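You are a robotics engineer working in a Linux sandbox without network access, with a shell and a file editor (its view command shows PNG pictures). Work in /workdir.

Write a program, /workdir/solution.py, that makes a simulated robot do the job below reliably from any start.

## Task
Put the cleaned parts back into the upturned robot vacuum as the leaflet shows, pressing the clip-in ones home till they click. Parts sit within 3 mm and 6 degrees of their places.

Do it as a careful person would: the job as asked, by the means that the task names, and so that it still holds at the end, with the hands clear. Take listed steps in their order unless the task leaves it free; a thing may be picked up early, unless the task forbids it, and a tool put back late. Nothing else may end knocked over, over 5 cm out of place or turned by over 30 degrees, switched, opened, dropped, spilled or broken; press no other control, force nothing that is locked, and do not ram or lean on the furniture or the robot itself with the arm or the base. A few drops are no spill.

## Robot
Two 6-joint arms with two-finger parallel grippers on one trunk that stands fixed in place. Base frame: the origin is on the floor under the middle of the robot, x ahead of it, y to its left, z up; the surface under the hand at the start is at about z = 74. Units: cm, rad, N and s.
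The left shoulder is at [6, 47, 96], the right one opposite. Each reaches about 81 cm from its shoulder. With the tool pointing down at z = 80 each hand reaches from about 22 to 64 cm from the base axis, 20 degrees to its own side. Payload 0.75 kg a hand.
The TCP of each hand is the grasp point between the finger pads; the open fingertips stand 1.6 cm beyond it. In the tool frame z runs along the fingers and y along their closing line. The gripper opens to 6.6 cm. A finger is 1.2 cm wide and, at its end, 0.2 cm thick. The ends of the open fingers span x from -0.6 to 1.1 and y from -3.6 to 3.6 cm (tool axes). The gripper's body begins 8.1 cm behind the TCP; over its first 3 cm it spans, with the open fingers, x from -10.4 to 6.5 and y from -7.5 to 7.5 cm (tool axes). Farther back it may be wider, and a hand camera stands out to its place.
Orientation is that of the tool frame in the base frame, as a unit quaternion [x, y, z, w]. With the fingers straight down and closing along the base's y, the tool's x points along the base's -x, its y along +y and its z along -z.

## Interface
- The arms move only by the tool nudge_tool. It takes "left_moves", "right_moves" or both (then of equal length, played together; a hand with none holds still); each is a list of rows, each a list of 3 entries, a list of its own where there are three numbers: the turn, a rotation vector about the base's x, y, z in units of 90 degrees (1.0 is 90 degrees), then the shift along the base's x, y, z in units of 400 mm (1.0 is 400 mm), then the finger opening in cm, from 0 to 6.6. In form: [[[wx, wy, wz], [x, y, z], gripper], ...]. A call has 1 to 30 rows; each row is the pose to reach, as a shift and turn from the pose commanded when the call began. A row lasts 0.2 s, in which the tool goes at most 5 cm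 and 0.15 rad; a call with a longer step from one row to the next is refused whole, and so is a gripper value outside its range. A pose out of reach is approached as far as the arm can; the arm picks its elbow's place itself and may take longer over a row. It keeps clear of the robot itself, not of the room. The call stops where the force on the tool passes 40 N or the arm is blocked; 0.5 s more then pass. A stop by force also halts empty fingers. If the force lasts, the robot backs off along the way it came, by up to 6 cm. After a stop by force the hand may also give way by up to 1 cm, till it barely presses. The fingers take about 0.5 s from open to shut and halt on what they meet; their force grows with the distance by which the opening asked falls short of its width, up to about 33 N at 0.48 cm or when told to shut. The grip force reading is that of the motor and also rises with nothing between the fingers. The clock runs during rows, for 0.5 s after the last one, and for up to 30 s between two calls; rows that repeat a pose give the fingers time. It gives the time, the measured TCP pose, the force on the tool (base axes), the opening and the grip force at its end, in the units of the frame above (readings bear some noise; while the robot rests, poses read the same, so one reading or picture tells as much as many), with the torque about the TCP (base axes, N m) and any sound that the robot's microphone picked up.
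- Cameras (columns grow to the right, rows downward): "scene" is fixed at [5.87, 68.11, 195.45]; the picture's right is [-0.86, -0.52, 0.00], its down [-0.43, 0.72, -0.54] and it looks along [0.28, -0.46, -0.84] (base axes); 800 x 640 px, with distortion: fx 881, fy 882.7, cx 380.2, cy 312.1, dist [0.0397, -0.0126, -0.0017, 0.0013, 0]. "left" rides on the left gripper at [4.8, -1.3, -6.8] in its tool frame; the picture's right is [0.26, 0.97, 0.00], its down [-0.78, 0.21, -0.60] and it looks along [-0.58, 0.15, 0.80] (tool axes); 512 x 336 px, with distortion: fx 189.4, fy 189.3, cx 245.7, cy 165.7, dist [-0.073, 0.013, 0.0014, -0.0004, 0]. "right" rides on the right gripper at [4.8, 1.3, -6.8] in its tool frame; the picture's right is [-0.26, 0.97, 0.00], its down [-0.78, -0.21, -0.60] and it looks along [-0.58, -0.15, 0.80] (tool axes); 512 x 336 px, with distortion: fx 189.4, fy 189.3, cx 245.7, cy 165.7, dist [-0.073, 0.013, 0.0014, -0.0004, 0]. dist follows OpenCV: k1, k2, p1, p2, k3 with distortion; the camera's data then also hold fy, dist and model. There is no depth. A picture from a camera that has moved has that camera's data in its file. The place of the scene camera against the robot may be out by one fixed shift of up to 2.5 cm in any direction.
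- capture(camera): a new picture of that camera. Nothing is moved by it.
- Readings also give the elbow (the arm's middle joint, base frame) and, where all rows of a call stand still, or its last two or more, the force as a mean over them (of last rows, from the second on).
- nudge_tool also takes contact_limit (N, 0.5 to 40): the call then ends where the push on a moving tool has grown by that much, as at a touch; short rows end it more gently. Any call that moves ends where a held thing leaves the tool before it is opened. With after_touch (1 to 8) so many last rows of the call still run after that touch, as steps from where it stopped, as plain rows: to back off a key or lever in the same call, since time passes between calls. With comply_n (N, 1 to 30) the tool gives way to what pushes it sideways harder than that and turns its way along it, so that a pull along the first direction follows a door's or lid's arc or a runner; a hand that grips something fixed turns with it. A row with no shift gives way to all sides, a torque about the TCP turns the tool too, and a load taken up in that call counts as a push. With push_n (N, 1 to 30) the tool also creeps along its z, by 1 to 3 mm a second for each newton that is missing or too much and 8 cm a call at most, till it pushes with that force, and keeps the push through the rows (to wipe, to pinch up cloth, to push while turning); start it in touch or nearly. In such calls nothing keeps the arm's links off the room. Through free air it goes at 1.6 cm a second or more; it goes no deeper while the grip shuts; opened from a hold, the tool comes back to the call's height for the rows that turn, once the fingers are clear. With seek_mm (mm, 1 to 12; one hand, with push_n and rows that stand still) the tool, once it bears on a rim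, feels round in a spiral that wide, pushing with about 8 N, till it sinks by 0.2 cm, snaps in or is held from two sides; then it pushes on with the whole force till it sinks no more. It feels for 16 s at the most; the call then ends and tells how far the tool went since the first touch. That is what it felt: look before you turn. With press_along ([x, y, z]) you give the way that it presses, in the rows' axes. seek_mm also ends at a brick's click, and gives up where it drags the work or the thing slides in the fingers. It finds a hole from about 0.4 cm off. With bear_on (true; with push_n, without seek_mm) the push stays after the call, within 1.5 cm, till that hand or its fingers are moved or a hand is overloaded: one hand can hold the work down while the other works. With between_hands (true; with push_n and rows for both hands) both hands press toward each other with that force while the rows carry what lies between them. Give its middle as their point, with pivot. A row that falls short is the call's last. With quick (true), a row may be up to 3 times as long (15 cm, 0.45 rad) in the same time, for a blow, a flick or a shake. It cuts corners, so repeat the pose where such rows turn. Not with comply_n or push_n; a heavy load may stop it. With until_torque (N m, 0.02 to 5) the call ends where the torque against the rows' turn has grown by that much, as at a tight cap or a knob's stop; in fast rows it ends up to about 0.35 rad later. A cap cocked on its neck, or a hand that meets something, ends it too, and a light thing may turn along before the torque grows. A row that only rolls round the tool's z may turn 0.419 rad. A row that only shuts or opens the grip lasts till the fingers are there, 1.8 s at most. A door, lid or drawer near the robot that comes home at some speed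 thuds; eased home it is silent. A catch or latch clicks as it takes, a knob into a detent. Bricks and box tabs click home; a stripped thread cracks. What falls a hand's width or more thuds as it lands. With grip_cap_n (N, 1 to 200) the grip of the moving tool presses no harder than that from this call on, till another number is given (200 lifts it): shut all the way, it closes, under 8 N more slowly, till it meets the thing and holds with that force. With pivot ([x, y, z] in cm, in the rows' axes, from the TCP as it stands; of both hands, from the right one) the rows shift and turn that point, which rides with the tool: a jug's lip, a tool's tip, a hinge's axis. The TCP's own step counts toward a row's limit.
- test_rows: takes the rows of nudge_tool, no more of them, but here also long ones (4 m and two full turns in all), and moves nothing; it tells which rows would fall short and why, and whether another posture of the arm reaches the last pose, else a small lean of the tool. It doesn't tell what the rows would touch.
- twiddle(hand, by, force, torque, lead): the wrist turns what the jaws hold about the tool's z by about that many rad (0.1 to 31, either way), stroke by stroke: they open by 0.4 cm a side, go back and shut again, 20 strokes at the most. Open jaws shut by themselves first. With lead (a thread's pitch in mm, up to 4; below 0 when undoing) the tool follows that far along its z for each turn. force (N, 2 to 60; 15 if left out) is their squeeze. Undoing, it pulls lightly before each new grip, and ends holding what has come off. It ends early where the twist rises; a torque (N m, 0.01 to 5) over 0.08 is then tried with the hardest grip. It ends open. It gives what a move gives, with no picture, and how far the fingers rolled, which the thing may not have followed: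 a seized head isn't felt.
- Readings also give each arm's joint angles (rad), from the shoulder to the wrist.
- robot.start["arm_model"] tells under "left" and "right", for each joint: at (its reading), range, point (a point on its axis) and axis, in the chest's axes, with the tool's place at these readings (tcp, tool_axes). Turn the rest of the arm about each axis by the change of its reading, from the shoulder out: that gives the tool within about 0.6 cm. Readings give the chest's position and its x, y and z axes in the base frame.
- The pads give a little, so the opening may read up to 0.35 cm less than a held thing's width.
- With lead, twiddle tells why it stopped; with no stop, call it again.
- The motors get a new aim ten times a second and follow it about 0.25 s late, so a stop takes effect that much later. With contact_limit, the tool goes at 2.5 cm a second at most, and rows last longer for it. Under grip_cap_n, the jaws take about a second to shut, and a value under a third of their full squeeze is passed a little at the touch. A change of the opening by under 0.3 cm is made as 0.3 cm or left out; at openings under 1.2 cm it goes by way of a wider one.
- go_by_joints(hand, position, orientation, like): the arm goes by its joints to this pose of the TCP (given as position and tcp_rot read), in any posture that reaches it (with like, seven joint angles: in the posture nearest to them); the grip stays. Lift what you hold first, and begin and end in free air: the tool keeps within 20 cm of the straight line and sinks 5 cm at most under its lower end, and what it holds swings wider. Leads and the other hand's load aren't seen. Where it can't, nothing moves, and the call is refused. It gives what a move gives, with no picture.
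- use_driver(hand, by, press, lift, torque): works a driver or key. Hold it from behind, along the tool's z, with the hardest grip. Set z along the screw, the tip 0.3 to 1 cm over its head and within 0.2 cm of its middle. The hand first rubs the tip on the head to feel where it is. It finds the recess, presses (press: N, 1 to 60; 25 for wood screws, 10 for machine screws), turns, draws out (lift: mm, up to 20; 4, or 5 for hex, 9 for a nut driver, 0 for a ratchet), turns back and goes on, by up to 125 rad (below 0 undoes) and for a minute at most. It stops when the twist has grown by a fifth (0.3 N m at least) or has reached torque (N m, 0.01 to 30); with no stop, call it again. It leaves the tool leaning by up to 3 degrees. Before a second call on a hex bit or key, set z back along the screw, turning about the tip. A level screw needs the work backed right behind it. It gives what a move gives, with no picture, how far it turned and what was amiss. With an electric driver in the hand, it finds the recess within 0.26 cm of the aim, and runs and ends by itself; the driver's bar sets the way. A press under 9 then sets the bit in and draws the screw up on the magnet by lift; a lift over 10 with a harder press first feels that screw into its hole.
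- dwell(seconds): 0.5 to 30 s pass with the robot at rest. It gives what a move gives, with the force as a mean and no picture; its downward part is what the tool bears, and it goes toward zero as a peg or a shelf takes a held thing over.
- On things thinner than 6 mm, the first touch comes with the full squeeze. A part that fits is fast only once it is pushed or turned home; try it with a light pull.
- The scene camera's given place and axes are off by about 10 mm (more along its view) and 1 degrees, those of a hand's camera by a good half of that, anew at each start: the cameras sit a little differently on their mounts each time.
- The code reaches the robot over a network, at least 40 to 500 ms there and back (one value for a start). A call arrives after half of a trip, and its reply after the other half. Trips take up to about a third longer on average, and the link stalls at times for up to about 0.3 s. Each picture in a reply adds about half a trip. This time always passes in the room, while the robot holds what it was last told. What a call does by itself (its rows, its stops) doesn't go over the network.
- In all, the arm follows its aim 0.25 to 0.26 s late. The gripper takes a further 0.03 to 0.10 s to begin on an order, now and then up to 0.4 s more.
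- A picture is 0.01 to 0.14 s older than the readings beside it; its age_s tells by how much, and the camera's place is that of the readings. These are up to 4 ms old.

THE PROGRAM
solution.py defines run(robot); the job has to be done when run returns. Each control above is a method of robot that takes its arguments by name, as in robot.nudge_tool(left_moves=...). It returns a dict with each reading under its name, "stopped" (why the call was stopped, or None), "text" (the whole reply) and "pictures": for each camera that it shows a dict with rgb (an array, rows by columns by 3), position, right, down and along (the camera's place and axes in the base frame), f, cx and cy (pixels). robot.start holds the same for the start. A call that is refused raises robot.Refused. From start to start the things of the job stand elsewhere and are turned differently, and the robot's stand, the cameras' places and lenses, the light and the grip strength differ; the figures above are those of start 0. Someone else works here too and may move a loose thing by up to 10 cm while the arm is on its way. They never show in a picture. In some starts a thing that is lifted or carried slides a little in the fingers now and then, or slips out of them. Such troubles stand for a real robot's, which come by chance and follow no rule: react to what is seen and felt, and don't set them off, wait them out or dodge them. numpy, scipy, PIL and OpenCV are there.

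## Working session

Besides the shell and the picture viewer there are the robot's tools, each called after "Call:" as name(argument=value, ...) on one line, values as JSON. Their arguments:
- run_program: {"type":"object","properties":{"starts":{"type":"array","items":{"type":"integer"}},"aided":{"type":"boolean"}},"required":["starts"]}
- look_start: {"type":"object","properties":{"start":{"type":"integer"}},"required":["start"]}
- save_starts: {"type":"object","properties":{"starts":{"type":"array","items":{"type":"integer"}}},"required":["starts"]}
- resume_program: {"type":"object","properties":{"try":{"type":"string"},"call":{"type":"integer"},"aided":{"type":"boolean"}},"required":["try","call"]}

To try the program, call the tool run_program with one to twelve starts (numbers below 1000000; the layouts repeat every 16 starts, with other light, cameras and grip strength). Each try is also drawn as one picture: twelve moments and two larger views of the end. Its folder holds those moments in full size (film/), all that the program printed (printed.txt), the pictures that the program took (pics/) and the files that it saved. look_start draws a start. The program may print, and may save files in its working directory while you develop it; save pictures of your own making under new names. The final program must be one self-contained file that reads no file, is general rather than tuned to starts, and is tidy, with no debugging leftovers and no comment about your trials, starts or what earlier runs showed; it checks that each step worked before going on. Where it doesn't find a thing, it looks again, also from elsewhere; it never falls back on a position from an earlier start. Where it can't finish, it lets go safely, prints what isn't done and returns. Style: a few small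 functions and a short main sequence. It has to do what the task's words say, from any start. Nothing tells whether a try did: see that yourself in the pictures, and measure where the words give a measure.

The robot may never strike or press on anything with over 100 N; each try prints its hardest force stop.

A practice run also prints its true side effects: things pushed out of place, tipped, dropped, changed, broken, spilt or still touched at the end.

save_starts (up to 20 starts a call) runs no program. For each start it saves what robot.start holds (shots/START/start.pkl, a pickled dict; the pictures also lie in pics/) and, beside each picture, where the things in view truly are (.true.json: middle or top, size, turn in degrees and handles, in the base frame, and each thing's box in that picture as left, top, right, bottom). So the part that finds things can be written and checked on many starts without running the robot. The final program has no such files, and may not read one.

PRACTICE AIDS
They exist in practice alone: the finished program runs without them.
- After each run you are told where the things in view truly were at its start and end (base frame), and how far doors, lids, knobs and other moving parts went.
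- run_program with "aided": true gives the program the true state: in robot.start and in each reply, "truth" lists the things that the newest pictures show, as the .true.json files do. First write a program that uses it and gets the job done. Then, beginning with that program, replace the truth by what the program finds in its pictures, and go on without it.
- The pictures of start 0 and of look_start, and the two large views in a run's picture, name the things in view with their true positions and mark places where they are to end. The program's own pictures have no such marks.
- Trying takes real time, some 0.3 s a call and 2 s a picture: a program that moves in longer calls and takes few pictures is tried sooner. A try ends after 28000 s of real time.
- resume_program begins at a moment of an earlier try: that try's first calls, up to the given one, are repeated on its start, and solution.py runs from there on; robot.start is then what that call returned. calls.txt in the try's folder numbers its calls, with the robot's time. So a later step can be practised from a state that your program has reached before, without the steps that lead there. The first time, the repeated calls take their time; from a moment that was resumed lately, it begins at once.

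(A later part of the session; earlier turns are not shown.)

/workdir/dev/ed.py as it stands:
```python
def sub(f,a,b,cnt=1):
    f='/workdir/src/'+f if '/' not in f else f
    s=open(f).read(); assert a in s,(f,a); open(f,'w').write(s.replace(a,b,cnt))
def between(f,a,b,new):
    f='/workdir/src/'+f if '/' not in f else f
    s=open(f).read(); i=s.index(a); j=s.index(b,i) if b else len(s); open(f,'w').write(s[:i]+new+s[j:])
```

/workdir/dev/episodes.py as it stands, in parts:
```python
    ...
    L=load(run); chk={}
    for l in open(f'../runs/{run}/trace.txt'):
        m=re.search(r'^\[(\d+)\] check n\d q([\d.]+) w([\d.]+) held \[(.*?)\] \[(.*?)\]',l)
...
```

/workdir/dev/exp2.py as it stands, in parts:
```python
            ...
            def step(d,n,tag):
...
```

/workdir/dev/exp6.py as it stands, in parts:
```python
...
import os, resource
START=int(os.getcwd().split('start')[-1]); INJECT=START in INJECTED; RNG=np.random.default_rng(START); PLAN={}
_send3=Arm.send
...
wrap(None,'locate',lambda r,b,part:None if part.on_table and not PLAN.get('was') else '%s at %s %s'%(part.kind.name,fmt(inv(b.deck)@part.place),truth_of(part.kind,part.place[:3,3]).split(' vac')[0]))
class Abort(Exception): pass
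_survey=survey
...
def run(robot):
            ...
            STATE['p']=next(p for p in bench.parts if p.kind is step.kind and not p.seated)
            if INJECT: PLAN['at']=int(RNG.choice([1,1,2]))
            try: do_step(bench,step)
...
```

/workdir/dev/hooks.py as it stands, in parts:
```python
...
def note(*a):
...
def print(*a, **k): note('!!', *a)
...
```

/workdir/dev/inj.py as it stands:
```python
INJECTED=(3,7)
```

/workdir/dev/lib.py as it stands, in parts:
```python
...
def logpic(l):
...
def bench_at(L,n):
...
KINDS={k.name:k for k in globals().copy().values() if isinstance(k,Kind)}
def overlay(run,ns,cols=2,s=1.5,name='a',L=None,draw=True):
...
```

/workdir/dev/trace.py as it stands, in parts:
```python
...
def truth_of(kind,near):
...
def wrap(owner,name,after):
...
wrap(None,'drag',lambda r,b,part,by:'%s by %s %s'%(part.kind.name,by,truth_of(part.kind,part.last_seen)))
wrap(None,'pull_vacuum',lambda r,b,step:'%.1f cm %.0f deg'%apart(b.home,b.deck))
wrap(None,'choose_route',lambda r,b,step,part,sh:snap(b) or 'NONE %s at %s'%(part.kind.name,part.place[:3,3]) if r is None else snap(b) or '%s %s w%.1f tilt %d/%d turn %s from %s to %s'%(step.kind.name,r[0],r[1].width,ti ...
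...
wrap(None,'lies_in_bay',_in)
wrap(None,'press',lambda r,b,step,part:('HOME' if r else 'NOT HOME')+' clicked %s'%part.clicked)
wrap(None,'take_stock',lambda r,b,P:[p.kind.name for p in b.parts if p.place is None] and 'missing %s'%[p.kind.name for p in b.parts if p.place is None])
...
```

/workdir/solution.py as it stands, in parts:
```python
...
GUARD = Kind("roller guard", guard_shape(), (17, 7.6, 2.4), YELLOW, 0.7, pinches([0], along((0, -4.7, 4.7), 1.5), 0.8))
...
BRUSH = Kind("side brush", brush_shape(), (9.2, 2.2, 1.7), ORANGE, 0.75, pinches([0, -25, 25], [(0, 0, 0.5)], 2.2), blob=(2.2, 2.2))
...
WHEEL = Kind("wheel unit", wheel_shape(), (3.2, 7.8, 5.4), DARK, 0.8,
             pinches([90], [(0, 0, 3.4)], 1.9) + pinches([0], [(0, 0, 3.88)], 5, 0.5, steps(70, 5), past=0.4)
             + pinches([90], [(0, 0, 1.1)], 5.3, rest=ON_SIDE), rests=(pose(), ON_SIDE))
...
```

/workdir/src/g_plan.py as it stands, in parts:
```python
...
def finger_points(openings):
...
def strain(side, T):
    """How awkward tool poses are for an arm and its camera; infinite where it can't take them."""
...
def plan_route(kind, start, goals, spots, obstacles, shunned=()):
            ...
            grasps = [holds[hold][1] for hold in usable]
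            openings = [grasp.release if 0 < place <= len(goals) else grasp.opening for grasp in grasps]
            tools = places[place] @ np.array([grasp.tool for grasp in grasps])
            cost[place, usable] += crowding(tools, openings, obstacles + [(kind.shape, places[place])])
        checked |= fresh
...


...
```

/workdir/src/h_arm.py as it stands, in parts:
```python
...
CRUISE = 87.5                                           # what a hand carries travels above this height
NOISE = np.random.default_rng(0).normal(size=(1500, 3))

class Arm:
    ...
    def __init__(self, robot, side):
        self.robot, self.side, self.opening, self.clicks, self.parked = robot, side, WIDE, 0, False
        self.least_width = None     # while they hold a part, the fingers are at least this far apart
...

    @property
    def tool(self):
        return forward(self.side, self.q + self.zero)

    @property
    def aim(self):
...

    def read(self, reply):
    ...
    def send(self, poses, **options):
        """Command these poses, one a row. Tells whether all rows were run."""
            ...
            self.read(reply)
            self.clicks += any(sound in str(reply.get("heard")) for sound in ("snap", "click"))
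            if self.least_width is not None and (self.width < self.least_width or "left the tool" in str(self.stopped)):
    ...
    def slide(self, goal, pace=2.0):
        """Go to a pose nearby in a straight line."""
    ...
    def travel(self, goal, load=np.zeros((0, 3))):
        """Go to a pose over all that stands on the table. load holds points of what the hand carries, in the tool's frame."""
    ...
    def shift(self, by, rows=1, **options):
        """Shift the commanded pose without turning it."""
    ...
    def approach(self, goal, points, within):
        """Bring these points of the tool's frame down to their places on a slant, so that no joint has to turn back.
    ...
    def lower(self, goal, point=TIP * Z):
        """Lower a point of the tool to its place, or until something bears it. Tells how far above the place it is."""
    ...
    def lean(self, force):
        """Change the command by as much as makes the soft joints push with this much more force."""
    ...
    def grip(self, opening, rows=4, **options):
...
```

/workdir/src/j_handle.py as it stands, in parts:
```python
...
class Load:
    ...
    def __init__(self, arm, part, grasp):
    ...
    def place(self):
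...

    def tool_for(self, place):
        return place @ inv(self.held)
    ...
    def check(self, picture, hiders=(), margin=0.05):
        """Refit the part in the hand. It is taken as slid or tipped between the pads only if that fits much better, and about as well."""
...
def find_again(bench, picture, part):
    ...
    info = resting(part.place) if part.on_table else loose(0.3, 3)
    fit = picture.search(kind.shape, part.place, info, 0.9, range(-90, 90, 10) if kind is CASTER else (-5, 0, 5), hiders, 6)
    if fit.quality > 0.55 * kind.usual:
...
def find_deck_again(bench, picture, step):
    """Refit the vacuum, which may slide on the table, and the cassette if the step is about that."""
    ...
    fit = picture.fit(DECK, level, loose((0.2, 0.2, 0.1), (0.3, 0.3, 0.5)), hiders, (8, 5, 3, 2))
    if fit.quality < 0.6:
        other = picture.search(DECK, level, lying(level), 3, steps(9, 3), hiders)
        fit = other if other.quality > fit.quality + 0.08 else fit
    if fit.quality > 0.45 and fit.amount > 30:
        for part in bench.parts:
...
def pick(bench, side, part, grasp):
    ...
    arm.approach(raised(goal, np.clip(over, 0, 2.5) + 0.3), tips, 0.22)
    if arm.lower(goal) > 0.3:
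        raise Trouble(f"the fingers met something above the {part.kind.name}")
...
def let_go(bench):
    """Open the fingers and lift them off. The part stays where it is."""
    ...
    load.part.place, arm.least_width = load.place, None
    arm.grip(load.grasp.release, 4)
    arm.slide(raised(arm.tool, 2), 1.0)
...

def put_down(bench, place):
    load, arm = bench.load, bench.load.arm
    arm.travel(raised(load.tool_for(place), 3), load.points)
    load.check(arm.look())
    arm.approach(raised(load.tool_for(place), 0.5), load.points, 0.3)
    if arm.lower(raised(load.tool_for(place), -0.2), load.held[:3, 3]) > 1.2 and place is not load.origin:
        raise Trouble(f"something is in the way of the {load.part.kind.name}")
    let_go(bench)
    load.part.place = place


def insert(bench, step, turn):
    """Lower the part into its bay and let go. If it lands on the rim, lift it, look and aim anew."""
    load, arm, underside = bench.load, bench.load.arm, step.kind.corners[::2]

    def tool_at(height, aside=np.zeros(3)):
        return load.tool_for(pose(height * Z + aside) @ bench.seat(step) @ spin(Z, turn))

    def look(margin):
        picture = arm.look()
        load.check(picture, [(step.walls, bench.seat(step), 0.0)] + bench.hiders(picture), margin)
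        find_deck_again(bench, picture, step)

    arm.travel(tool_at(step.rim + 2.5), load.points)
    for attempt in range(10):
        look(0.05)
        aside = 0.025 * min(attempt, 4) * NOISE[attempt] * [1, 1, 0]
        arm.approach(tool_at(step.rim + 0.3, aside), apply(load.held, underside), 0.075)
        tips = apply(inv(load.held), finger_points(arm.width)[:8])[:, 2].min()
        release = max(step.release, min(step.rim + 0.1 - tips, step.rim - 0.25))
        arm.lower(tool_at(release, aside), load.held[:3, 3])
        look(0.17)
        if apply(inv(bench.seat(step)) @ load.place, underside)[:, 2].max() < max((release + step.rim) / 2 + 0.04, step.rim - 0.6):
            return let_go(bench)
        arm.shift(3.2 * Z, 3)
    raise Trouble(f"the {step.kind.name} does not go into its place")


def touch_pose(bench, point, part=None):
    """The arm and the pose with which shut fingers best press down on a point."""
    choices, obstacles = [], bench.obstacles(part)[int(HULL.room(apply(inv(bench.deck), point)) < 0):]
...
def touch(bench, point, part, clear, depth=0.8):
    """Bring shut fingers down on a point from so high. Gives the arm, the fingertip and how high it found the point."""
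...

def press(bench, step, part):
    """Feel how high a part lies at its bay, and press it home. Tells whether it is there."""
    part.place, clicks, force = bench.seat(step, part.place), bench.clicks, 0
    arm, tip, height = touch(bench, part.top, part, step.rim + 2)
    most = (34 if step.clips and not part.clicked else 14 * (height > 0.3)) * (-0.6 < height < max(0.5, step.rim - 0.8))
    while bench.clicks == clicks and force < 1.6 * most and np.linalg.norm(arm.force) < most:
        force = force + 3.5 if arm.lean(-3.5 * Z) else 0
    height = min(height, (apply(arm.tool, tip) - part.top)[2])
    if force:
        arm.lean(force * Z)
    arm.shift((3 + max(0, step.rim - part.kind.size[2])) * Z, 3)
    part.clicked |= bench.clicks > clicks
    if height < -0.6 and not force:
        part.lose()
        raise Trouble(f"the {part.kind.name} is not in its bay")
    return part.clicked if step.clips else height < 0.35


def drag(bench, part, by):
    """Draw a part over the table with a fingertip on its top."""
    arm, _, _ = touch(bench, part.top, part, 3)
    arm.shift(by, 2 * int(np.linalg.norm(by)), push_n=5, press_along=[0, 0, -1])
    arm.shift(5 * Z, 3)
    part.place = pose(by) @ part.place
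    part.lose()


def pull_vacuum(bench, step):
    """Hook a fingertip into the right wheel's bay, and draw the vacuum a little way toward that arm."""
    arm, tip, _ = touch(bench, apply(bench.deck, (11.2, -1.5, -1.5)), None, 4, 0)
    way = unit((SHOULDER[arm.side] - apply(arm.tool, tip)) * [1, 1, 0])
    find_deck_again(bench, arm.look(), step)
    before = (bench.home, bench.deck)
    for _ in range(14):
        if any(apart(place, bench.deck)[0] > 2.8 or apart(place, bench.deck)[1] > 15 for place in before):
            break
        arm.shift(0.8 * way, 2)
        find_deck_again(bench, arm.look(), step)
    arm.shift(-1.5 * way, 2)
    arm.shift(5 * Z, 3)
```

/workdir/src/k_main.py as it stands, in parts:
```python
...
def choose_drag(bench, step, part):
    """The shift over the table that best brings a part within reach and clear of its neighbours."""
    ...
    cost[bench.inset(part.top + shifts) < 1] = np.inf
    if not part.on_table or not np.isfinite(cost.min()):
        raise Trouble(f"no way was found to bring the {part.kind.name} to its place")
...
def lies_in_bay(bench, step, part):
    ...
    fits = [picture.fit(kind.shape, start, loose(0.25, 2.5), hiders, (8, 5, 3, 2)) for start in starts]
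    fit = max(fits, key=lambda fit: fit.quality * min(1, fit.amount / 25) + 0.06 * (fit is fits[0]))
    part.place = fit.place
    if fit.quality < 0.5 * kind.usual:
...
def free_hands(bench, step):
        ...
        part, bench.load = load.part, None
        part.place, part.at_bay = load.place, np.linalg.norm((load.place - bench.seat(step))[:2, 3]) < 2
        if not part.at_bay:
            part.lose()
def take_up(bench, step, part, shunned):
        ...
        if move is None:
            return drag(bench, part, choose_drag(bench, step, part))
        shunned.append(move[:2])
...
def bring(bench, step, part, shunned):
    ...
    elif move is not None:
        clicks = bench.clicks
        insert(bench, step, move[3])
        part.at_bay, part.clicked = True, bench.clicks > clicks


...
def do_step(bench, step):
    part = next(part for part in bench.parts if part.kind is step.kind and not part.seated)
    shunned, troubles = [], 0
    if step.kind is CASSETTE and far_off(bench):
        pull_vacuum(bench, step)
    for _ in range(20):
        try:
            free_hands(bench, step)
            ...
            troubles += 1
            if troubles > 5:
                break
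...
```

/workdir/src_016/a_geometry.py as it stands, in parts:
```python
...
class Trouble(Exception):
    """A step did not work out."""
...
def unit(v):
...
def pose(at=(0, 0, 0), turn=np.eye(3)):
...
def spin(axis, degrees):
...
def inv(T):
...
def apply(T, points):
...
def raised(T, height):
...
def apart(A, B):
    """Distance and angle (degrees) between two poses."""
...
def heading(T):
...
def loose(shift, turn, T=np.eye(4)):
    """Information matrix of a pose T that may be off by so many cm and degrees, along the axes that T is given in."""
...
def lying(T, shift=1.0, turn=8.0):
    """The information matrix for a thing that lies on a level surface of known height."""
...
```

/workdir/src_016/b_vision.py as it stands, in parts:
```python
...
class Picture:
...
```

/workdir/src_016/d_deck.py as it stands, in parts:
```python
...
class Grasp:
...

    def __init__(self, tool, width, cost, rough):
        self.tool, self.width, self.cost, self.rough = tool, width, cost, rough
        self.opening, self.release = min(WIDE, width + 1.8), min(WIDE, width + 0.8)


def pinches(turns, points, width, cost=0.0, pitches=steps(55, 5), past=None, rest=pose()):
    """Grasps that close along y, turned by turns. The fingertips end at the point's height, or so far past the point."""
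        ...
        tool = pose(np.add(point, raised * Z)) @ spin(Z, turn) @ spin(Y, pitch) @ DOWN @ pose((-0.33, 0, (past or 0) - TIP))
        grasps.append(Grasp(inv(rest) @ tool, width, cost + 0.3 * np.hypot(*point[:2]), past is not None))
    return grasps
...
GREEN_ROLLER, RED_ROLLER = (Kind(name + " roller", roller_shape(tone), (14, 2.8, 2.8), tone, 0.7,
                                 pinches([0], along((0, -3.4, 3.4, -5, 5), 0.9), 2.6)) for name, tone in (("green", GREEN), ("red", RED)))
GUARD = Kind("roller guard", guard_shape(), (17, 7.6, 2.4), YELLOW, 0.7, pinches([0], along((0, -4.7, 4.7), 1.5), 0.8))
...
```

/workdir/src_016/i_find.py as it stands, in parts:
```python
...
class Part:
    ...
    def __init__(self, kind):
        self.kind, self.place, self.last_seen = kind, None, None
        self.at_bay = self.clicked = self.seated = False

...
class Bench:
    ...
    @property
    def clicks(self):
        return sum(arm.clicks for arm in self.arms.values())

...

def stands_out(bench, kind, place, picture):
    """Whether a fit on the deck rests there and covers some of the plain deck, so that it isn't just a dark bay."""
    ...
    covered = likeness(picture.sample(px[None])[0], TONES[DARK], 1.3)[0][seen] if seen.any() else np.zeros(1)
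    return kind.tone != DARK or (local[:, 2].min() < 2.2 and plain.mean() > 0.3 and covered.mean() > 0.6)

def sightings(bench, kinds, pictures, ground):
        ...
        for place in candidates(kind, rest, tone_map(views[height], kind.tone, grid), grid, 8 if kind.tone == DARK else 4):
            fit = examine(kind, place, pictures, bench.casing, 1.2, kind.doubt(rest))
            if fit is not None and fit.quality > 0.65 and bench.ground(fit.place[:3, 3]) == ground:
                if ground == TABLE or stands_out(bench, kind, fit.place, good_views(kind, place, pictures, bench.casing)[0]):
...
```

```bash
cd /workdir/dev; cat > /tmp/e1.py <<'EOF'
from ed import *
# one opening for taking and letting go
sub('d_deck.py','''        self.tool, self.width, self.cost, self.rough = tool, width, cost, rough
        self.opening, self.release = min(WIDE, width + 1.8), min(WIDE, width + 0.8)
''','''        self.tool, self.width, self.cost, self.rough, self.opening = tool, width, cost, rough, min(WIDE, width + 1.8)
''')
sub('g_plan.py','''            openings = [grasp.release if 0 < place <= len(goals) else grasp.opening for grasp in grasps]
            tools = places[place] @ np.array([grasp.tool for grasp in grasps])
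''','''            tools, openings = places[place] @ np.array([grasp.tool for grasp in grasps]), [grasp.opening for grasp in grasps]
''')
sub('j_handle.py','arm.grip(load.grasp.release, 4)','arm.grip(load.grasp.opening, 4)')
# clicks are counted for each step
sub('h_arm.py','self.opening, self.clicks, self.parked = robot, side, WIDE, 0, False','self.opening, self.clicked, self.parked = robot, side, WIDE, False, False')
sub('h_arm.py','self.clicks += any(','self.clicked |= any(')
sub('h_arm.py','''NOISE = np.random.default_rng(0).normal(size=(1500, 3))''','''RANDOM = np.random.default_rng(0)
NOISE = RANDOM.normal(size=(1500, 3))''')
sub('i_find.py','self.at_bay = self.clicked = self.seated = False','self.at_bay = self.seated = False')
sub('i_find.py','''    def clicks(self):
        return sum(arm.clicks for arm in self.arms.values())''','''    def clicked(self):
        """Whether a click has been heard during the present step."""
        return any(arm.clicked for arm in self.arms.values())''')
sub('j_handle.py','''    def tool_for(self, place):''','''    @property
    def tipped(self):
        return apart(self.held @ self.grasp.tool, pose())[1] > 11

    def tool_for(self, place):''')
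sub('j_handle.py','''range(-90, 90, 10) if kind is CASTER else (-5, 0, 5), hiders, 6)''','''turns, hiders, 6)''')
sub('j_handle.py','''    fit = picture.search(kind.shape, part.place, info, 0.9,''','''    turns = range(-90, 90, 10) if kind is CASTER and part.place[2, 2] > 0.99 else (-5, 0, 5)
    fit = picture.search(kind.shape, part.place, info, 0.9,''')
sub('j_handle.py','''    if fit.quality < 0.6:
        other = picture.search(DECK, level, lying(level), 3, steps(9, 3), hiders)
        fit = other if other.quality > fit.quality + 0.08 else fit
''','''    for span, poor, gain in ((3, 0.6, 0.08), (6, 0.45, 0.25)):
        other = picture.search(DECK, level, lying(level), span, steps(3 * span, 3), hiders) if fit.quality < poor else fit
        fit = other if other.quality > fit.quality + gain else fit
''')
sub('j_handle.py','if arm.lower(goal) > 0.3:','if arm.lower(goal) > (0.65 if part.kind is CASSETTE else 0.3):')
between('j_handle.py','def put_down','def touch_pose','''def put_down(bench, place):
    """Set the part down. If it has tipped in the fingers, it is set on its edge and left to settle."""
    load, arm = bench.load, bench.load.arm

    def tool_at(height):
        level = load.tool_for(place)
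        tool = place @ load.grasp.tool if load.tipped else level
        return raised(tool, height + apply(level, load.points)[:, 2].min() - apply(tool, load.points)[:, 2].min())

    arm.travel(tool_at(3), load.points)
    load.check(arm.look())
    arm.approach(tool_at(0.5), load.points, 0.3)
    if arm.lower(tool_at(-0.2), load.held[:3, 3]) > 1.2 and place is not load.origin:
        raise Trouble(f"something is in the way of the {load.part.kind.name}")
    let_go(bench)
    load.part.place = place


def insert(bench, step, turn):
    """Lower the part into its bay and let go. If it lands on the rim, lift it, look and aim anew."""
    load, arm, underside = bench.load, bench.load.arm, step.kind.corners[::2]

    def tool_at(height, aside=np.zeros(3)):
        return load.tool_for(pose(height * Z + aside) @ bench.seat(step) @ spin(Z, turn))

    def look(margin):
        picture = arm.look()
        load.check(picture, [(step.walls, bench.seat(step), 0.0)] + bench.hiders(picture), margin)
        find_deck_again(bench, picture, step)

    arm.travel(tool_at(step.rim + 2.5), load.points)
    for attempt in range(4):
        look(0.05)
        if load.tipped:
            raise Trouble(f"the {step.kind.name} has tipped in the fingers")
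        aside = 0.03 * attempt * RANDOM.normal(size=3) * [1, 1, 0]
        arm.approach(tool_at(step.rim + 0.3, aside), apply(load.held, underside), 0.075)
        tips = apply(inv(load.held), finger_points(arm.width)[:8])[:, 2].min()
        release = max(step.release, min(step.rim + 0.1 - tips, step.rim - 0.25))
        arm.lower(tool_at(release, aside), load.held[:3, 3])
        look(0.17)
        if apply(inv(bench.seat(step)) @ load.place, underside)[:, 2].max() < max((release + step.rim) / 2 + 0.04, step.rim - 0.6):
            return let_go(bench)
        arm.slide(raised(arm.tool, 2.7), 1.0)
    raise Trouble(f"the {step.kind.name} does not go into its place")


''')
between('j_handle.py','def press(','def pull_vacuum','''def press(bench, step, part):
    """Feel how high a part lies at its bay, and press it home. Tells whether it is there."""
    part.place, force = bench.seat(step, part.place), 0
    arm, tip, height = touch(bench, part.top, part, step.rim + 2)
    most = (34 if step.clips else 14 * (height > 0.3)) * (-0.6 < height < max(0.5, step.rim - 0.8))
    while not bench.clicked and force < 1.6 * most and np.linalg.norm(arm.force) < most:
        force = force + 3.5 if arm.lean(-3.5 * Z) else np.inf
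    height = min(height, (apply(arm.tool, tip) - part.top)[2])
    if 0 < force < np.inf:
        arm.lean(force * Z)
    arm.slide(raised(arm.tool, 2.5 + max(0, step.rim - part.kind.size[2])), 1.0)
    if height < -0.6 and not force:
        part.lose()
        raise Trouble(f"the {part.kind.name} is not in its bay")
    return bench.clicked if step.clips else height < 0.35


def stroke(arm, shifts):
    """Move a fingertip that bears lightly on a part through these shifts, and lift it off."""
    arm.send([pose(shift) @ forward(arm.side, arm.aim) for shift in shifts], push_n=5, press_along=[0, 0, -1])
    arm.slide(raised(arm.tool, 5), 1.0)


def drag(bench, part, by):
    """Draw a part over the table with a fingertip on its top, as far as the wrist allows."""
    arm, _, _ = touch(bench, part.top, part, 3)
    by = by * next((share for share in (1, 0.8, 0.6, 0.4) if np.isfinite(strain(arm.side, pose(share * by) @ arm.tool))), 0.3)
    stroke(arm, np.linspace(0 * by, by, 2 + 2 * int(np.linalg.norm(by))))
    part.place = pose(by) @ part.place
    part.lose()


def rub(bench, step, part):
    """Work a part that can't be gripped toward its bay and round about there, so that it drops in."""
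    way = (bench.seat(step) - part.place)[:3, 3] * [1, 1, 0]
    by = unit(way) * min(np.linalg.norm(way), 3)
    arm, _, _ = touch(bench, part.top, part, 3)
    stroke(arm, [by * min(1, k / 6) + min(k / 8, 1.1, (19 - k) / 2) * spin(Z, 45 * k)[:3, 0] for k in range(20)])
    part.place, part.at_bay = pose(by) @ part.place, np.linalg.norm(way) < 3
    if not part.at_bay:
        part.lose()


''')
sub('j_handle.py','''    arm.shift(-1.5 * way, 2)
    arm.shift(5 * Z, 3)''','''    arm.shift(-1.5 * way, 2)
    arm.slide(raised(arm.tool, 4.5), 1.0)''')
sub('k_main.py','''    if not part.on_table or not np.isfinite(cost.min()):''','''    if not np.isfinite(cost.min()):''')
sub('k_main.py','''            return drag(bench, part, choose_drag(bench, step, part))''','''            return drag(bench, part, choose_drag(bench, step, part)) if part.on_table else rub(bench, step, part)''')
sub('k_main.py','''        clicks = bench.clicks
        insert(bench, step, move[3])
        part.at_bay, part.clicked = True, bench.clicks > clicks
''','''        insert(bench, step, move[3])
        part.at_bay = True
''')
sub('k_main.py','''    shunned, troubles = [], 0
''','''    shunned, troubles = [], 0
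    for arm in bench.arms.values():
        arm.clicked = False
''')
sub('k_main.py','for _ in range(20):\n        try:','for _ in range(26):\n        try:')
sub('k_main.py','if troubles > 5:','if troubles > 7:')
sub('k_main.py','''        part.place, part.at_bay = load.place, np.linalg.norm((load.place - bench.seat(step))[:2, 3]) < 2
''','''        part.place, part.at_bay = load.place, np.linalg.norm((load.place - bench.seat(step))[:2, 3]) < max(2, 0.3 * part.kind.size[0])
''')
sub('k_main.py','''    fit = max(fits, key=lambda fit: fit.quality * min(1, fit.amount / 25) + 0.06 * (fit is fits[0]))
''','''    fits.append(picture.search(kind.shape, raised(seat, step.rim), loose(0.25, 2.5), 3, steps(24, 6), hiders))
    fit = max(fits, key=lambda fit: fit.quality * min(1, fit.amount / 25) + 0.06 * (fit is fits[0]) - 0.06 * (fit is fits[-1]))
''')
sub('dev/trace.py'.replace('dev/','/workdir/dev/'),"' clicked %s'%part.clicked","' clicked %s'%b.clicked")
sub('/workdir/dev/trace.py',"wrap(None,'pull_vacuum'","wrap(None,'rub',lambda r,b,step,part:'%s %s'%(part.kind.name,truth_of(part.kind,b.seat(step)[:3,3])))\nwrap(None,'pull_vacuum'")
EOF
PYTHONPATH=.:$PYTHONPATH python3 /tmp/e1.py; (python3 feas.py 0 1 2 3 4 5 6 7 > /tmp/f1.txt &) ; python3 feas.py 8 9 10 11 12 13 14 15 > /tmp/f2.txt; sleep 15; cat /tmp/f1.txt /tmp/f2.txt; awk -v a=770 -v b=830 '{n=substr($1,2)+0} n>=a&&n<=b' ../runs/016_start7/trace.txt | cut -c1-170 | head -5; grep -E "GIVE|FAILED" ../runs/016*/trace.txt | cut -c1-200
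```

```text
0 [42. -2.] drag[ 2 -3] drag[-3  3] redr:FAIL(hit) (0.6) dustc:R45/45>R30/30 wheeu:L0/0>R15/15 wheeu:L-35/55>L0/0 13s
1 [46. -8.] drag[-2  3] drag[-3  3] redr:FAIL(hit) (0.5) wheeu:L-35/55>R5/5 wheeu:L35/-55>L15/15 sideb:L45/45[3] 7s
2 [43.  0.] drag[  2 -10] drag[-1 -4] redr:FAIL(hit) (2.5) PULL dustc:R-15/-15>R-20/-20 pleaf:R0/0>R25/25 wheeu:L0/0>L50/-40>R0/0 wheeu:L50/-40>L0/0 9s
3 [ 41. -12.] drag[3 3] drag[-2  3] redr:FAIL(hit) (0.0) wheeu:L0/0>L50/-40>R0/0 wheeu:L10/10>L-35/55>R15/15 sideb:L15/15>R10/10 11s
4 [49. -9.] drag[3 3] drag[-4  0] redr:FAIL(hit) (3.8) PULL dustc:R-45/-45>R30/30 wheeu:L-35/55>R15/15 wheeu:L-35/55>L25/25 sideb:L25/25>L40/40[3] 7s
5 [45. -3.] drag[-1  4] drag[-4  1] redr:FAIL(hit) (1.8) PULL wheeu:L0/0>L50/-40>R20/20 wheeu:L-10/-10>L-35/55>L0/0 8s
6 [39.  3.] drag[-2  3] drag[-3 -3] redr:FAIL(hit) (0.4) dustc:R-20/-20>R35/35[3] drag[-7  0] wheeu:L15/15>L50/-40>R0/0 12s
7 [45. -7.] drag[-2  3] drag[ 4 -1] redr:FAIL(hit) (0.4) wheeu:L5/5>R10/10 wheeu:L-35/55>L10/10 sideb:L-35/-35[3] 6s
8 [38. -7.] drag[-7 -2] drag[-1 -4] redr:FAIL(hit) (0.0) wheeu:L15/15>L50/-40>R0/0 wheeu:L0/0>L-35/55>L0/0 10s
9 [ 48. -10.] drag[-3  3] drag[ 4 -1] redr:FAIL(hit) (2.4) PULL wheeu:L-35/55>R10/10 wheeu:L0/0>L-35/55>L25/25 sideb:L40/40[4] 7s
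10 [ 40. -12.] drag[-2  3] drag[1 4] redr:FAIL(hit) (0.0) wheeu:L40/-50>R0/0 wheeu:L50/-40>R5/5 9s
11 [40. -9.] drag[-2  3] drag[ 2 -3] redr:FAIL(hit) (0.0) wheeu:L-45/45>R0/0 wheeu:L0/0>L-35/55>L0/0 sideb:L-35/-35[3] 9s
12 [ 48. -10.] drag[-2  3] drag[1 4] redr:FAIL(hit) (0.7) drag[-9  3] wheeu:L-35/55>R5/5 wheeu:L0/0>L-35/55>L30/30 sideb:L35/35>R25/25 8s
13 [ 46. -11.] battc:L25/25[3] drag[3 3] drag[3 3] redr:FAIL(hit) (0.1) wheeu:L0/0>L-35/55>R0/0 wheeu:L-35/55>L25/25 sideb:L15/15>R-5/-5 9s
14 [46. -3.] drag[-4  1] drag[ 2 -3] redr:FAIL(hit) (1.2) dustc:R-15/-15>R35/35 wheeu:L-35/55>R20/20 wheeu:L-35/55>L5/5 10s
15 [47.  0.] drag[-3  3] drag[-3  3] redr:FAIL(hit) (5.6) PULL drag[-10   0] wheeu:L0/0>L-35/55>R0/0 wheeu:L-35/55>L-5/-5 8s
[772] lower n6 above 3.26 off [-0.14 0.52] rot [ 1.1 1.2 -0.7] F [-9.4 -0.5 15.8]
[778] choose_route n0 roller guard right w0.8 tilt 24/25 turn 0 from [ 50. -31.] to [46. -7.]
[787] approach n7 [-0.02 -0.01 0.08] rot [ 0.1 -0.1 0. ]
[791] lower n4 above 0.01 off [-0.05 -0.05] rot [-0.4 0.5 -0.4] F [-5. -3.3 1.6]
[794] check n0 q1.11 w0.67 held [0.01 0.01 -0.04] [0.5 -1.2 -0.3]
../runs/016_start1/trace.txt:[1421] STEP FAILED the swivel caster could not be brought to its place
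../runs/016_start3/trace.txt:[131] STEP FAILED the battery pack could not be brought to its place
../runs/016_start3/trace.txt:[1246] GIVE UP wheel unit TRUE deck xy [-9.3 -5.7] foot -0.1 yaw -87 tilt 28 vac [40.4, -12.8] -91.0
../runs/016_start3/trace.txt:[1246] STEP FAILED 
../runs/016_start3/trace.txt:[1593] STEP FAILED the wheel unit could not be brought to its place
../runs/016_start4/trace.txt:[496] STEP FAILED the dust cassette could not be brought to its place
../runs/016_start7/trace.txt:[423] STEP FAILED the red roller could not be brought to its place
../runs/016_start7/trace.txt:[926] STEP FAILED the roller guard could not be brought to its place
../runs/016_start7/trace.txt:[1498] GIVE UP cassette lid TRUE deck xy [ 3.9 10.2] foot 0.4 yaw 168 tilt 0 vac [47.5, -9.0] -82.0
../runs/016_start7/trace.txt:[1498] STEP FAILED 
../runs/016_start8/trace.txt:[551] STEP FAILED the foam filter could not be brought to its place
```

```bash
cd /workdir/dev; cat > /tmp/e1.py <<'EOF'
from ed import *
sub('d_deck.py','''    def __init__(self, tool, width, cost, rough):
        self.tool, self.width, self.cost, self.rough, self.opening = tool, width, cost, rough, min(WIDE, width + 1.8)
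''','''    def __init__(self, tool, width, cost, rough, room):
        self.tool, self.width, self.cost, self.rough = tool, width, cost, rough
        self.opening, self.release = min(WIDE, width + 1.8), min(WIDE, width + room)
''')
sub('d_deck.py','past=None, rest=pose()):','past=None, rest=pose(), room=1.8):')
sub('d_deck.py','past is not None))','past is not None, room))')
sub('d_deck.py','''pinches([0], along((0, -3.4, 3.4, -5, 5), 0.9), 2.6)) for name, tone''','''pinches([0], along((0, -3.4, 3.4, -5, 5), 0.9), 2.6, room=0.8))
                            for name, tone''')
sub('g_plan.py','''            tools, openings = places[place] @ np.array([grasp.tool for grasp in grasps]), [grasp.opening for grasp in grasps]
''','''            openings = [grasp.release if 0 < place <= len(goals) else grasp.opening for grasp in grasps]
            tools = places[place] @ np.array([grasp.tool for grasp in grasps])
''')
sub('j_handle.py','arm.grip(load.grasp.opening, 4)','arm.grip(load.grasp.release, 4)')
EOF
PYTHONPATH=.:$PYTHONPATH python3 /tmp/e1.py; awk -v a=1470 -v b=1500 '{n=substr($1,2)+0} n>=a&&n<=b' ../runs/016_start7/trace.txt | cut -c1-200; cat > /tmp/t2.py <<'EOF'
from lib import *
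L=load('016_start7'); ns=[l['n'] for l in L if 1480<l['n']<1499 and l['call']=='capture']; print(ns)
overlay('016_start7',ns[-4:],L=L,draw=False,s=1.3)
EOF
PYTHONPATH=.:$PYTHONPATH python3 /tmp/t2.py
```

```text
[1471] choose_route n0 cassette lid right w5.6 tilt -30/-30 turn 0 from [ 69. -46.] to [57. -7.]
[1479] approach n5 [-0.08 -0.13 0.14] rot [-0.2 0.7 -0.3]
[1483] lower n4 above 0.04 off [0.15 0.09] rot [-0.4 0.9 -0.6] F [-10.2 -2.6 1.6]
[1486] check n0 q0.82 w5.49 held [-0.37 0.01 0.21] [0.4 0.3 -0.0]
[1488] INJECT at [ 2.89 10.52  8.43]
[1490] !! a part is no longer in the fingers
[1492] take_stock n0 missing ['cassette lid']
[1498] take_stock n0 missing ['cassette lid']
[1498] GIVE UP cassette lid TRUE deck xy [ 3.9 10.2] foot 0.4 yaw 168 tilt 0 vac [47.5, -9.0] -82.0
[1498] STEP FAILED 
[1486, 1492, 1494, 1496, 1498]
```

View /workdir/pics/a.png

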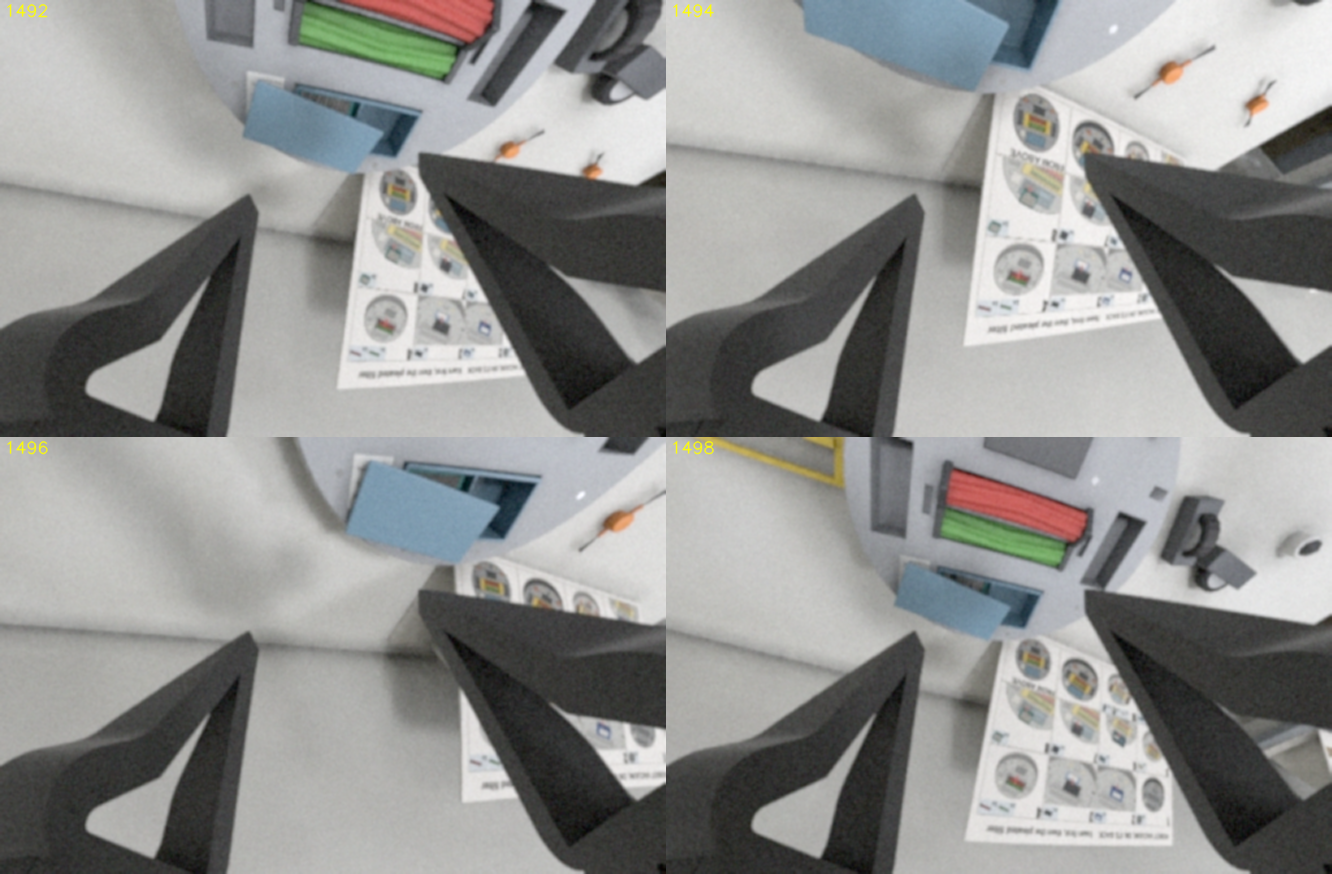

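```bash
cd /workdir/dev; cat > /tmp/e1.py <<'EOF'
from ed import *
sub('i_find.py','''            fit = examine(kind, place, pictures, bench.casing, 1.2, kind.doubt(rest))
''','''            span, turns = (1.2, kind.doubt(rest)) if ground == TABLE else (3.5, range(0, 180 if rest[2, 2] > 0.5 else 360, 7))
            fit = examine(kind, place, pictures, bench.casing, span, turns)
''')
EOF
PYTHONPATH=.:$PYTHONPATH python3 /tmp/e1.py; cat > /tmp/t2.py <<'EOF'
from lib import *
import re
for run in ('016_start7','016_start3'):
  L=load(run); tr=open(f'../runs/{run}/trace.txt').read().split('\n')
  for i,line in enumerate(tr):
    if 'no longer in the fingers' in line:
        n=int(line[1:line.index(']')]); b=bench_at(L,n); prev=[x for x in tr[:i] if 'choose_route' in x][-1]; k=next(k for nm,k in KINDS.items() if nm in prev)
        caps=[l for l in L if l['n']>n and l['call']=='capture'][:1]; P=[logpic(l) for l in caps]
        dk=[T for l in L if l['n']<=n for nm,T in l.get('fits',[]) if nm=='deck']
        if dk: b.deck=dk[-1]
        t0=time.time(); f=list(sightings(b,{k},P,81.0)); t0=time.time()-t0
        tt=[t for t in caps[0]['r']['truth'] if t['name'].split()[-1]==k.name.split()[-1]]
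        print(run,n,k.name,'%.1fs'%t0,[(round(x.quality,2),apply(x.place,k.size*Z/2).round(1).tolist(),round(heading(x.place))) for x,_ in f],'TRUE',[(t['centre'],t['yaw'],t['tilt']) for t in tt if t['centre'][2]>79])
EOF
PYTHONPATH=.:$PYTHONPATH python3 /tmp/t2.py
```

```text
016_start7 128 battery pack 0.6s [(np.float64(0.9), [38.2, -6.2, 80.8], -92), (np.float64(1.04), [38.1, -6.3, 81.0], -92)] TRUE [([38.4, -6.4, 80.6], -90.0, 26)]
016_start7 220 battery cover 0.7s [] TRUE [([39.0, -6.2, 81.5], 89.0, 0)]
016_start7 319 green roller 0.3s [(np.float64(0.93), [48.0, -8.7, 82.7], 72)] TRUE [([48.2, -9.3, 82.4], 71.0, 0)]
016_start7 411 red roller 0.4s [(np.float64(1.07), [44.1, -6.2, 81.6], -89), (np.float64(0.73), [44.2, -11.4, 81.5], -88)] TRUE [([44.2, -6.7, 81.5], -90.0, 40), ([47.4, -6.9, 80.2], 89.0, 0)]
016_start7 445 roller guard 0.4s [] TRUE []
016_start7 930 roller guard 0.0s [] TRUE []
016_start7 1356 foam filter 0.6s [] TRUE []
016_start7 1405 pleated filter 0.4s [(np.float64(0.95), [60.3, -14.3, 81.6], 70), (np.float64(0.95), [60.3, -14.3, 81.6], -110), (np.float64(0.95), [60.3, -14.3, 81.6], -110), (np.float64(0.95), [60.3, -14.3, 81.6], -110)] TRUE [([56.8, -10.8, 79.3], -83.0, 25), ([60.1, -15.3, 81.9], 70.0, 7)]
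016_start7 1490 cassette lid 0.3s [(np.float64(0.68), [58.2, -10.6, 81.8], -92), (np.float64(0.78), [56.2, -7.3, 81.4], -82)] TRUE [([58.1, -11.4, 81.9], 86.0, 0)]
016_start7 1526 swivel caster 1.0s [] TRUE []
016_start7 1620 wheel unit 2.0s [(np.float64(0.91), [40.0, -0.8, 83.7], 9), (np.float64(0.91), [40.0, -0.9, 83.7], -171)] TRUE [([40.3, -1.3, 83.7], -172.0, 0)]
016_start7 1738 wheel unit 2.0s [] TRUE [([49.5, -20.2, 80.7], -82.0, 0)]
016_start7 1884 side brush 0.4s [] TRUE []
016_start3 121 battery pack 0.6s [(np.float64(1.08), [34.2, -12.8, 81.1], -90), (np.float64(1.08), [34.2, -12.8, 81.2], 90)] TRUE [([33.8, -12.6, 81.1], -90.0, 21)]
016_start3 152 battery cover 0.5s [] TRUE []
016_start3 247 green roller 0.2s [(np.float64(1.12), [43.1, -14.6, 82.6], 81)] TRUE [([42.7, -14.5, 82.4], 81.0, 0)]
016_start3 383 red roller 0.2s [(np.float64(1.22), [39.2, -12.1, 83.6], -89)] TRUE [([39.0, -12.2, 82.4], -89.0, 0), ([43.0, -12.5, 80.2], 91.0, 0)]
016_start3 465 roller guard 0.4s [] TRUE []
016_start3 544 dust cassette 0.3s [] TRUE []
016_start3 633 foam filter 0.6s [] TRUE []
016_start3 701 pleated filter 0.2s [] TRUE []
016_start3 782 cassette lid 0.4s [(np.float64(0.92), [50.1, -12.6, 81.8], 89), (np.float64(0.67), [50.2, -9.3, 81.2], -91)] TRUE [([49.6, -12.4, 81.7], 89.0, 7)]
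016_start3 947 swivel caster 0.9s [] TRUE []
016_start3 1038 wheel unit 1.7s [] TRUE []
016_start3 1277 wheel unit 1.2s [] TRUE [([34.9, -3.4, 84.0], -178.0, 28)]
016_start3 1600 wheel unit 1.8s [] TRUE [([27.8, -1.5, 82.7], -50.0, 91)]
016_start3 1726 side brush 0.3s [(np.float64(1.05), [37.9, 2.2, 81.9], -91)] TRUE [([29.4, -21.6, 81.9], -91.0, 0), ([37.5, 2.4, 81.8], 90.0, 0)]
```

```bash
cd /workdir/dev; cat > /tmp/e1.py <<'EOF'
from ed import *
sub('i_find.py','''def stands_out(bench''','''def lidless(kind, place, picture):
    """Whether a fit of the lid is in truth the open cassette, which has the same outline but no plain top."""
    seen, px = picture.shows(apply(place, lattice(*[steps(0.35, 0.1)] * 2, [1]) * kind.size))
    shades = picture.sample(px[None])[0][seen].mean(1)
    return kind is LID and seen.any() and shades.std() > 0.2 * shades.mean()


def stands_out(bench''')
sub('i_find.py','''    return kind.tone != DARK or (local[:, 2].min() < 2.2 and plain.mean() > 0.3 and covered.mean() > 0.6)''','''    if kind.tone != DARK:
        return not lidless(kind, place, picture)
    return local[:, 2].min() < 2.2 and plain.mean() > 0.3 and covered.mean() > 0.6''')
sub('k_main.py','''    fit = max(fits, key=lambda fit: fit.quality * min(1, fit.amount / 25) + 0.06 * (fit is fits[0]) - 0.06 * (fit is fits[-1]))
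''','''    for fit in fits:
        fit.quality *= not lidless(kind, fit.place, picture)
    fit = max(fits, key=lambda fit: fit.quality * min(1, fit.amount / 25) + 0.06 * (fit is fits[0]) - 0.06 * (fit is fits[-1]))
''')
EOF
PYTHONPATH=.:$PYTHONPATH python3 /tmp/e1.py; cat > /tmp/t3.py <<'EOF'
from lib import *
# shade spread on the lid's top, for true lids and for the open cassette
for run in ('016_start7','016_start3','015_start0','015_start5','015_start9','015_start2'):
  L=load(run); out={'lid':[],'cass':[]}
  for l in L:
    if l['call']!='capture' or 'place' not in l: continue
    tr=l['r'].get('truth',[]); c=[t for t in tr if t['name']=='dust cassette' and t['centre'][2]>79 and t['centre'][2]<79.6]; d=[t for t in tr if t['name']=='cassette lid']
    if not c or l['w']<6.5: continue
    p=logpic(l); on=d and np.linalg.norm(np.subtract(d[0]['centre'],c[0]['centre'])[:2])<7
    t=d[0] if on else c[0]; T=pose(t['centre'][:2]+[t['centre'][2]-0.5 if on else 80.8])@spin(Z,t['yaw'])
    seen,px=p.shows(apply(T,lattice(*[steps(0.35,0.1)]*2,[1])*LID.size))
    if seen.mean()>0.6 and np.linalg.norm(T[:3,3]-p.place[:3,3])<35: s=p.sample(px[None])[0][seen].mean(1); out['lid' if on else 'cass'].append(round(float(s.std()/s.mean()),2))
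  print(run,out); del L
EOF
PYTHONPATH=.:$PYTHONPATH python3 /tmp/t3.py
```

```text
016_start7 {'lid': [0.1, 0.07, 0.02, 0.08, 0.02], 'cass': [0.33]}
016_start3 {'lid': [0.02, 0.2, 0.05, 0.09, 0.1, 0.12, 0.01], 'cass': [0.43]}
015_start0 {'lid': [0.09], 'cass': []}
015_start5 {'lid': [], 'cass': []}
015_start9 {'lid': [], 'cass': []}
015_start2 {'lid': [], 'cass': [0.37]}
```

```bash
cd /workdir/dev; sed -i 's/shades.std() > 0.2 \* shades/shades.std() > 0.22 * shades/' ../src/i_find.py; python3 - <<'EOF'
s=open('exp6.py').read()
s=s.replace("INJECT=START in INJECTED;","INJECT=START in INJECTED+ASKEW;")
s=s.replace("if INJECT: PLAN['at']=int(RNG.choice([1,1,2]))","if START in INJECTED: PLAN['at']=int(RNG.choice([1,1,2]))\n            PLAN['askew']=START in ASKEW and step.kind not in (BRUSH,GUARD) and not (step.kind is WHEEL and step.seat[0,3]<0)")
s=s.replace("class Abort","""_insert=insert
def insert(bench,step,turn):
    if not PLAN.pop('askew',None): return _insert(bench,step,turn)
    load,arm=bench.load,bench.load.arm; off=np.r_[RNG.uniform(-0.15,0.15),RNG.choice([-1,1])*RNG.uniform(0.25,0.4),0]
    if step.kind is WHEEL: off=off[[1,0,2]]
    at=lambda h: load.tool_for(bench.seat(step)@pose(off+h*Z)@spin(Z,turn))
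    arm.travel(at(step.rim+2.5),load.points); p=arm.look(); load.check(p); find_deck_again(bench,p,step)
    arm.approach(at(step.rim+0.5),apply(load.held,step.kind.corners[::2]),0.15); note('ASKEW',off); let_go(bench)
class Abort""")
open('exp7.py','w').write(s)
EOF
echo "INJECTED=(); ASKEW=(23,)" > inj.py; cd ..; dev/build.sh dev/hooks.py dev/trace.py dev/inj.py dev/exp7.py; python3 dev/names.py solution.py
```

```text
1904 solution.py
undefined {}
unused ['run', 'run']
unread attrs {'n'}
```

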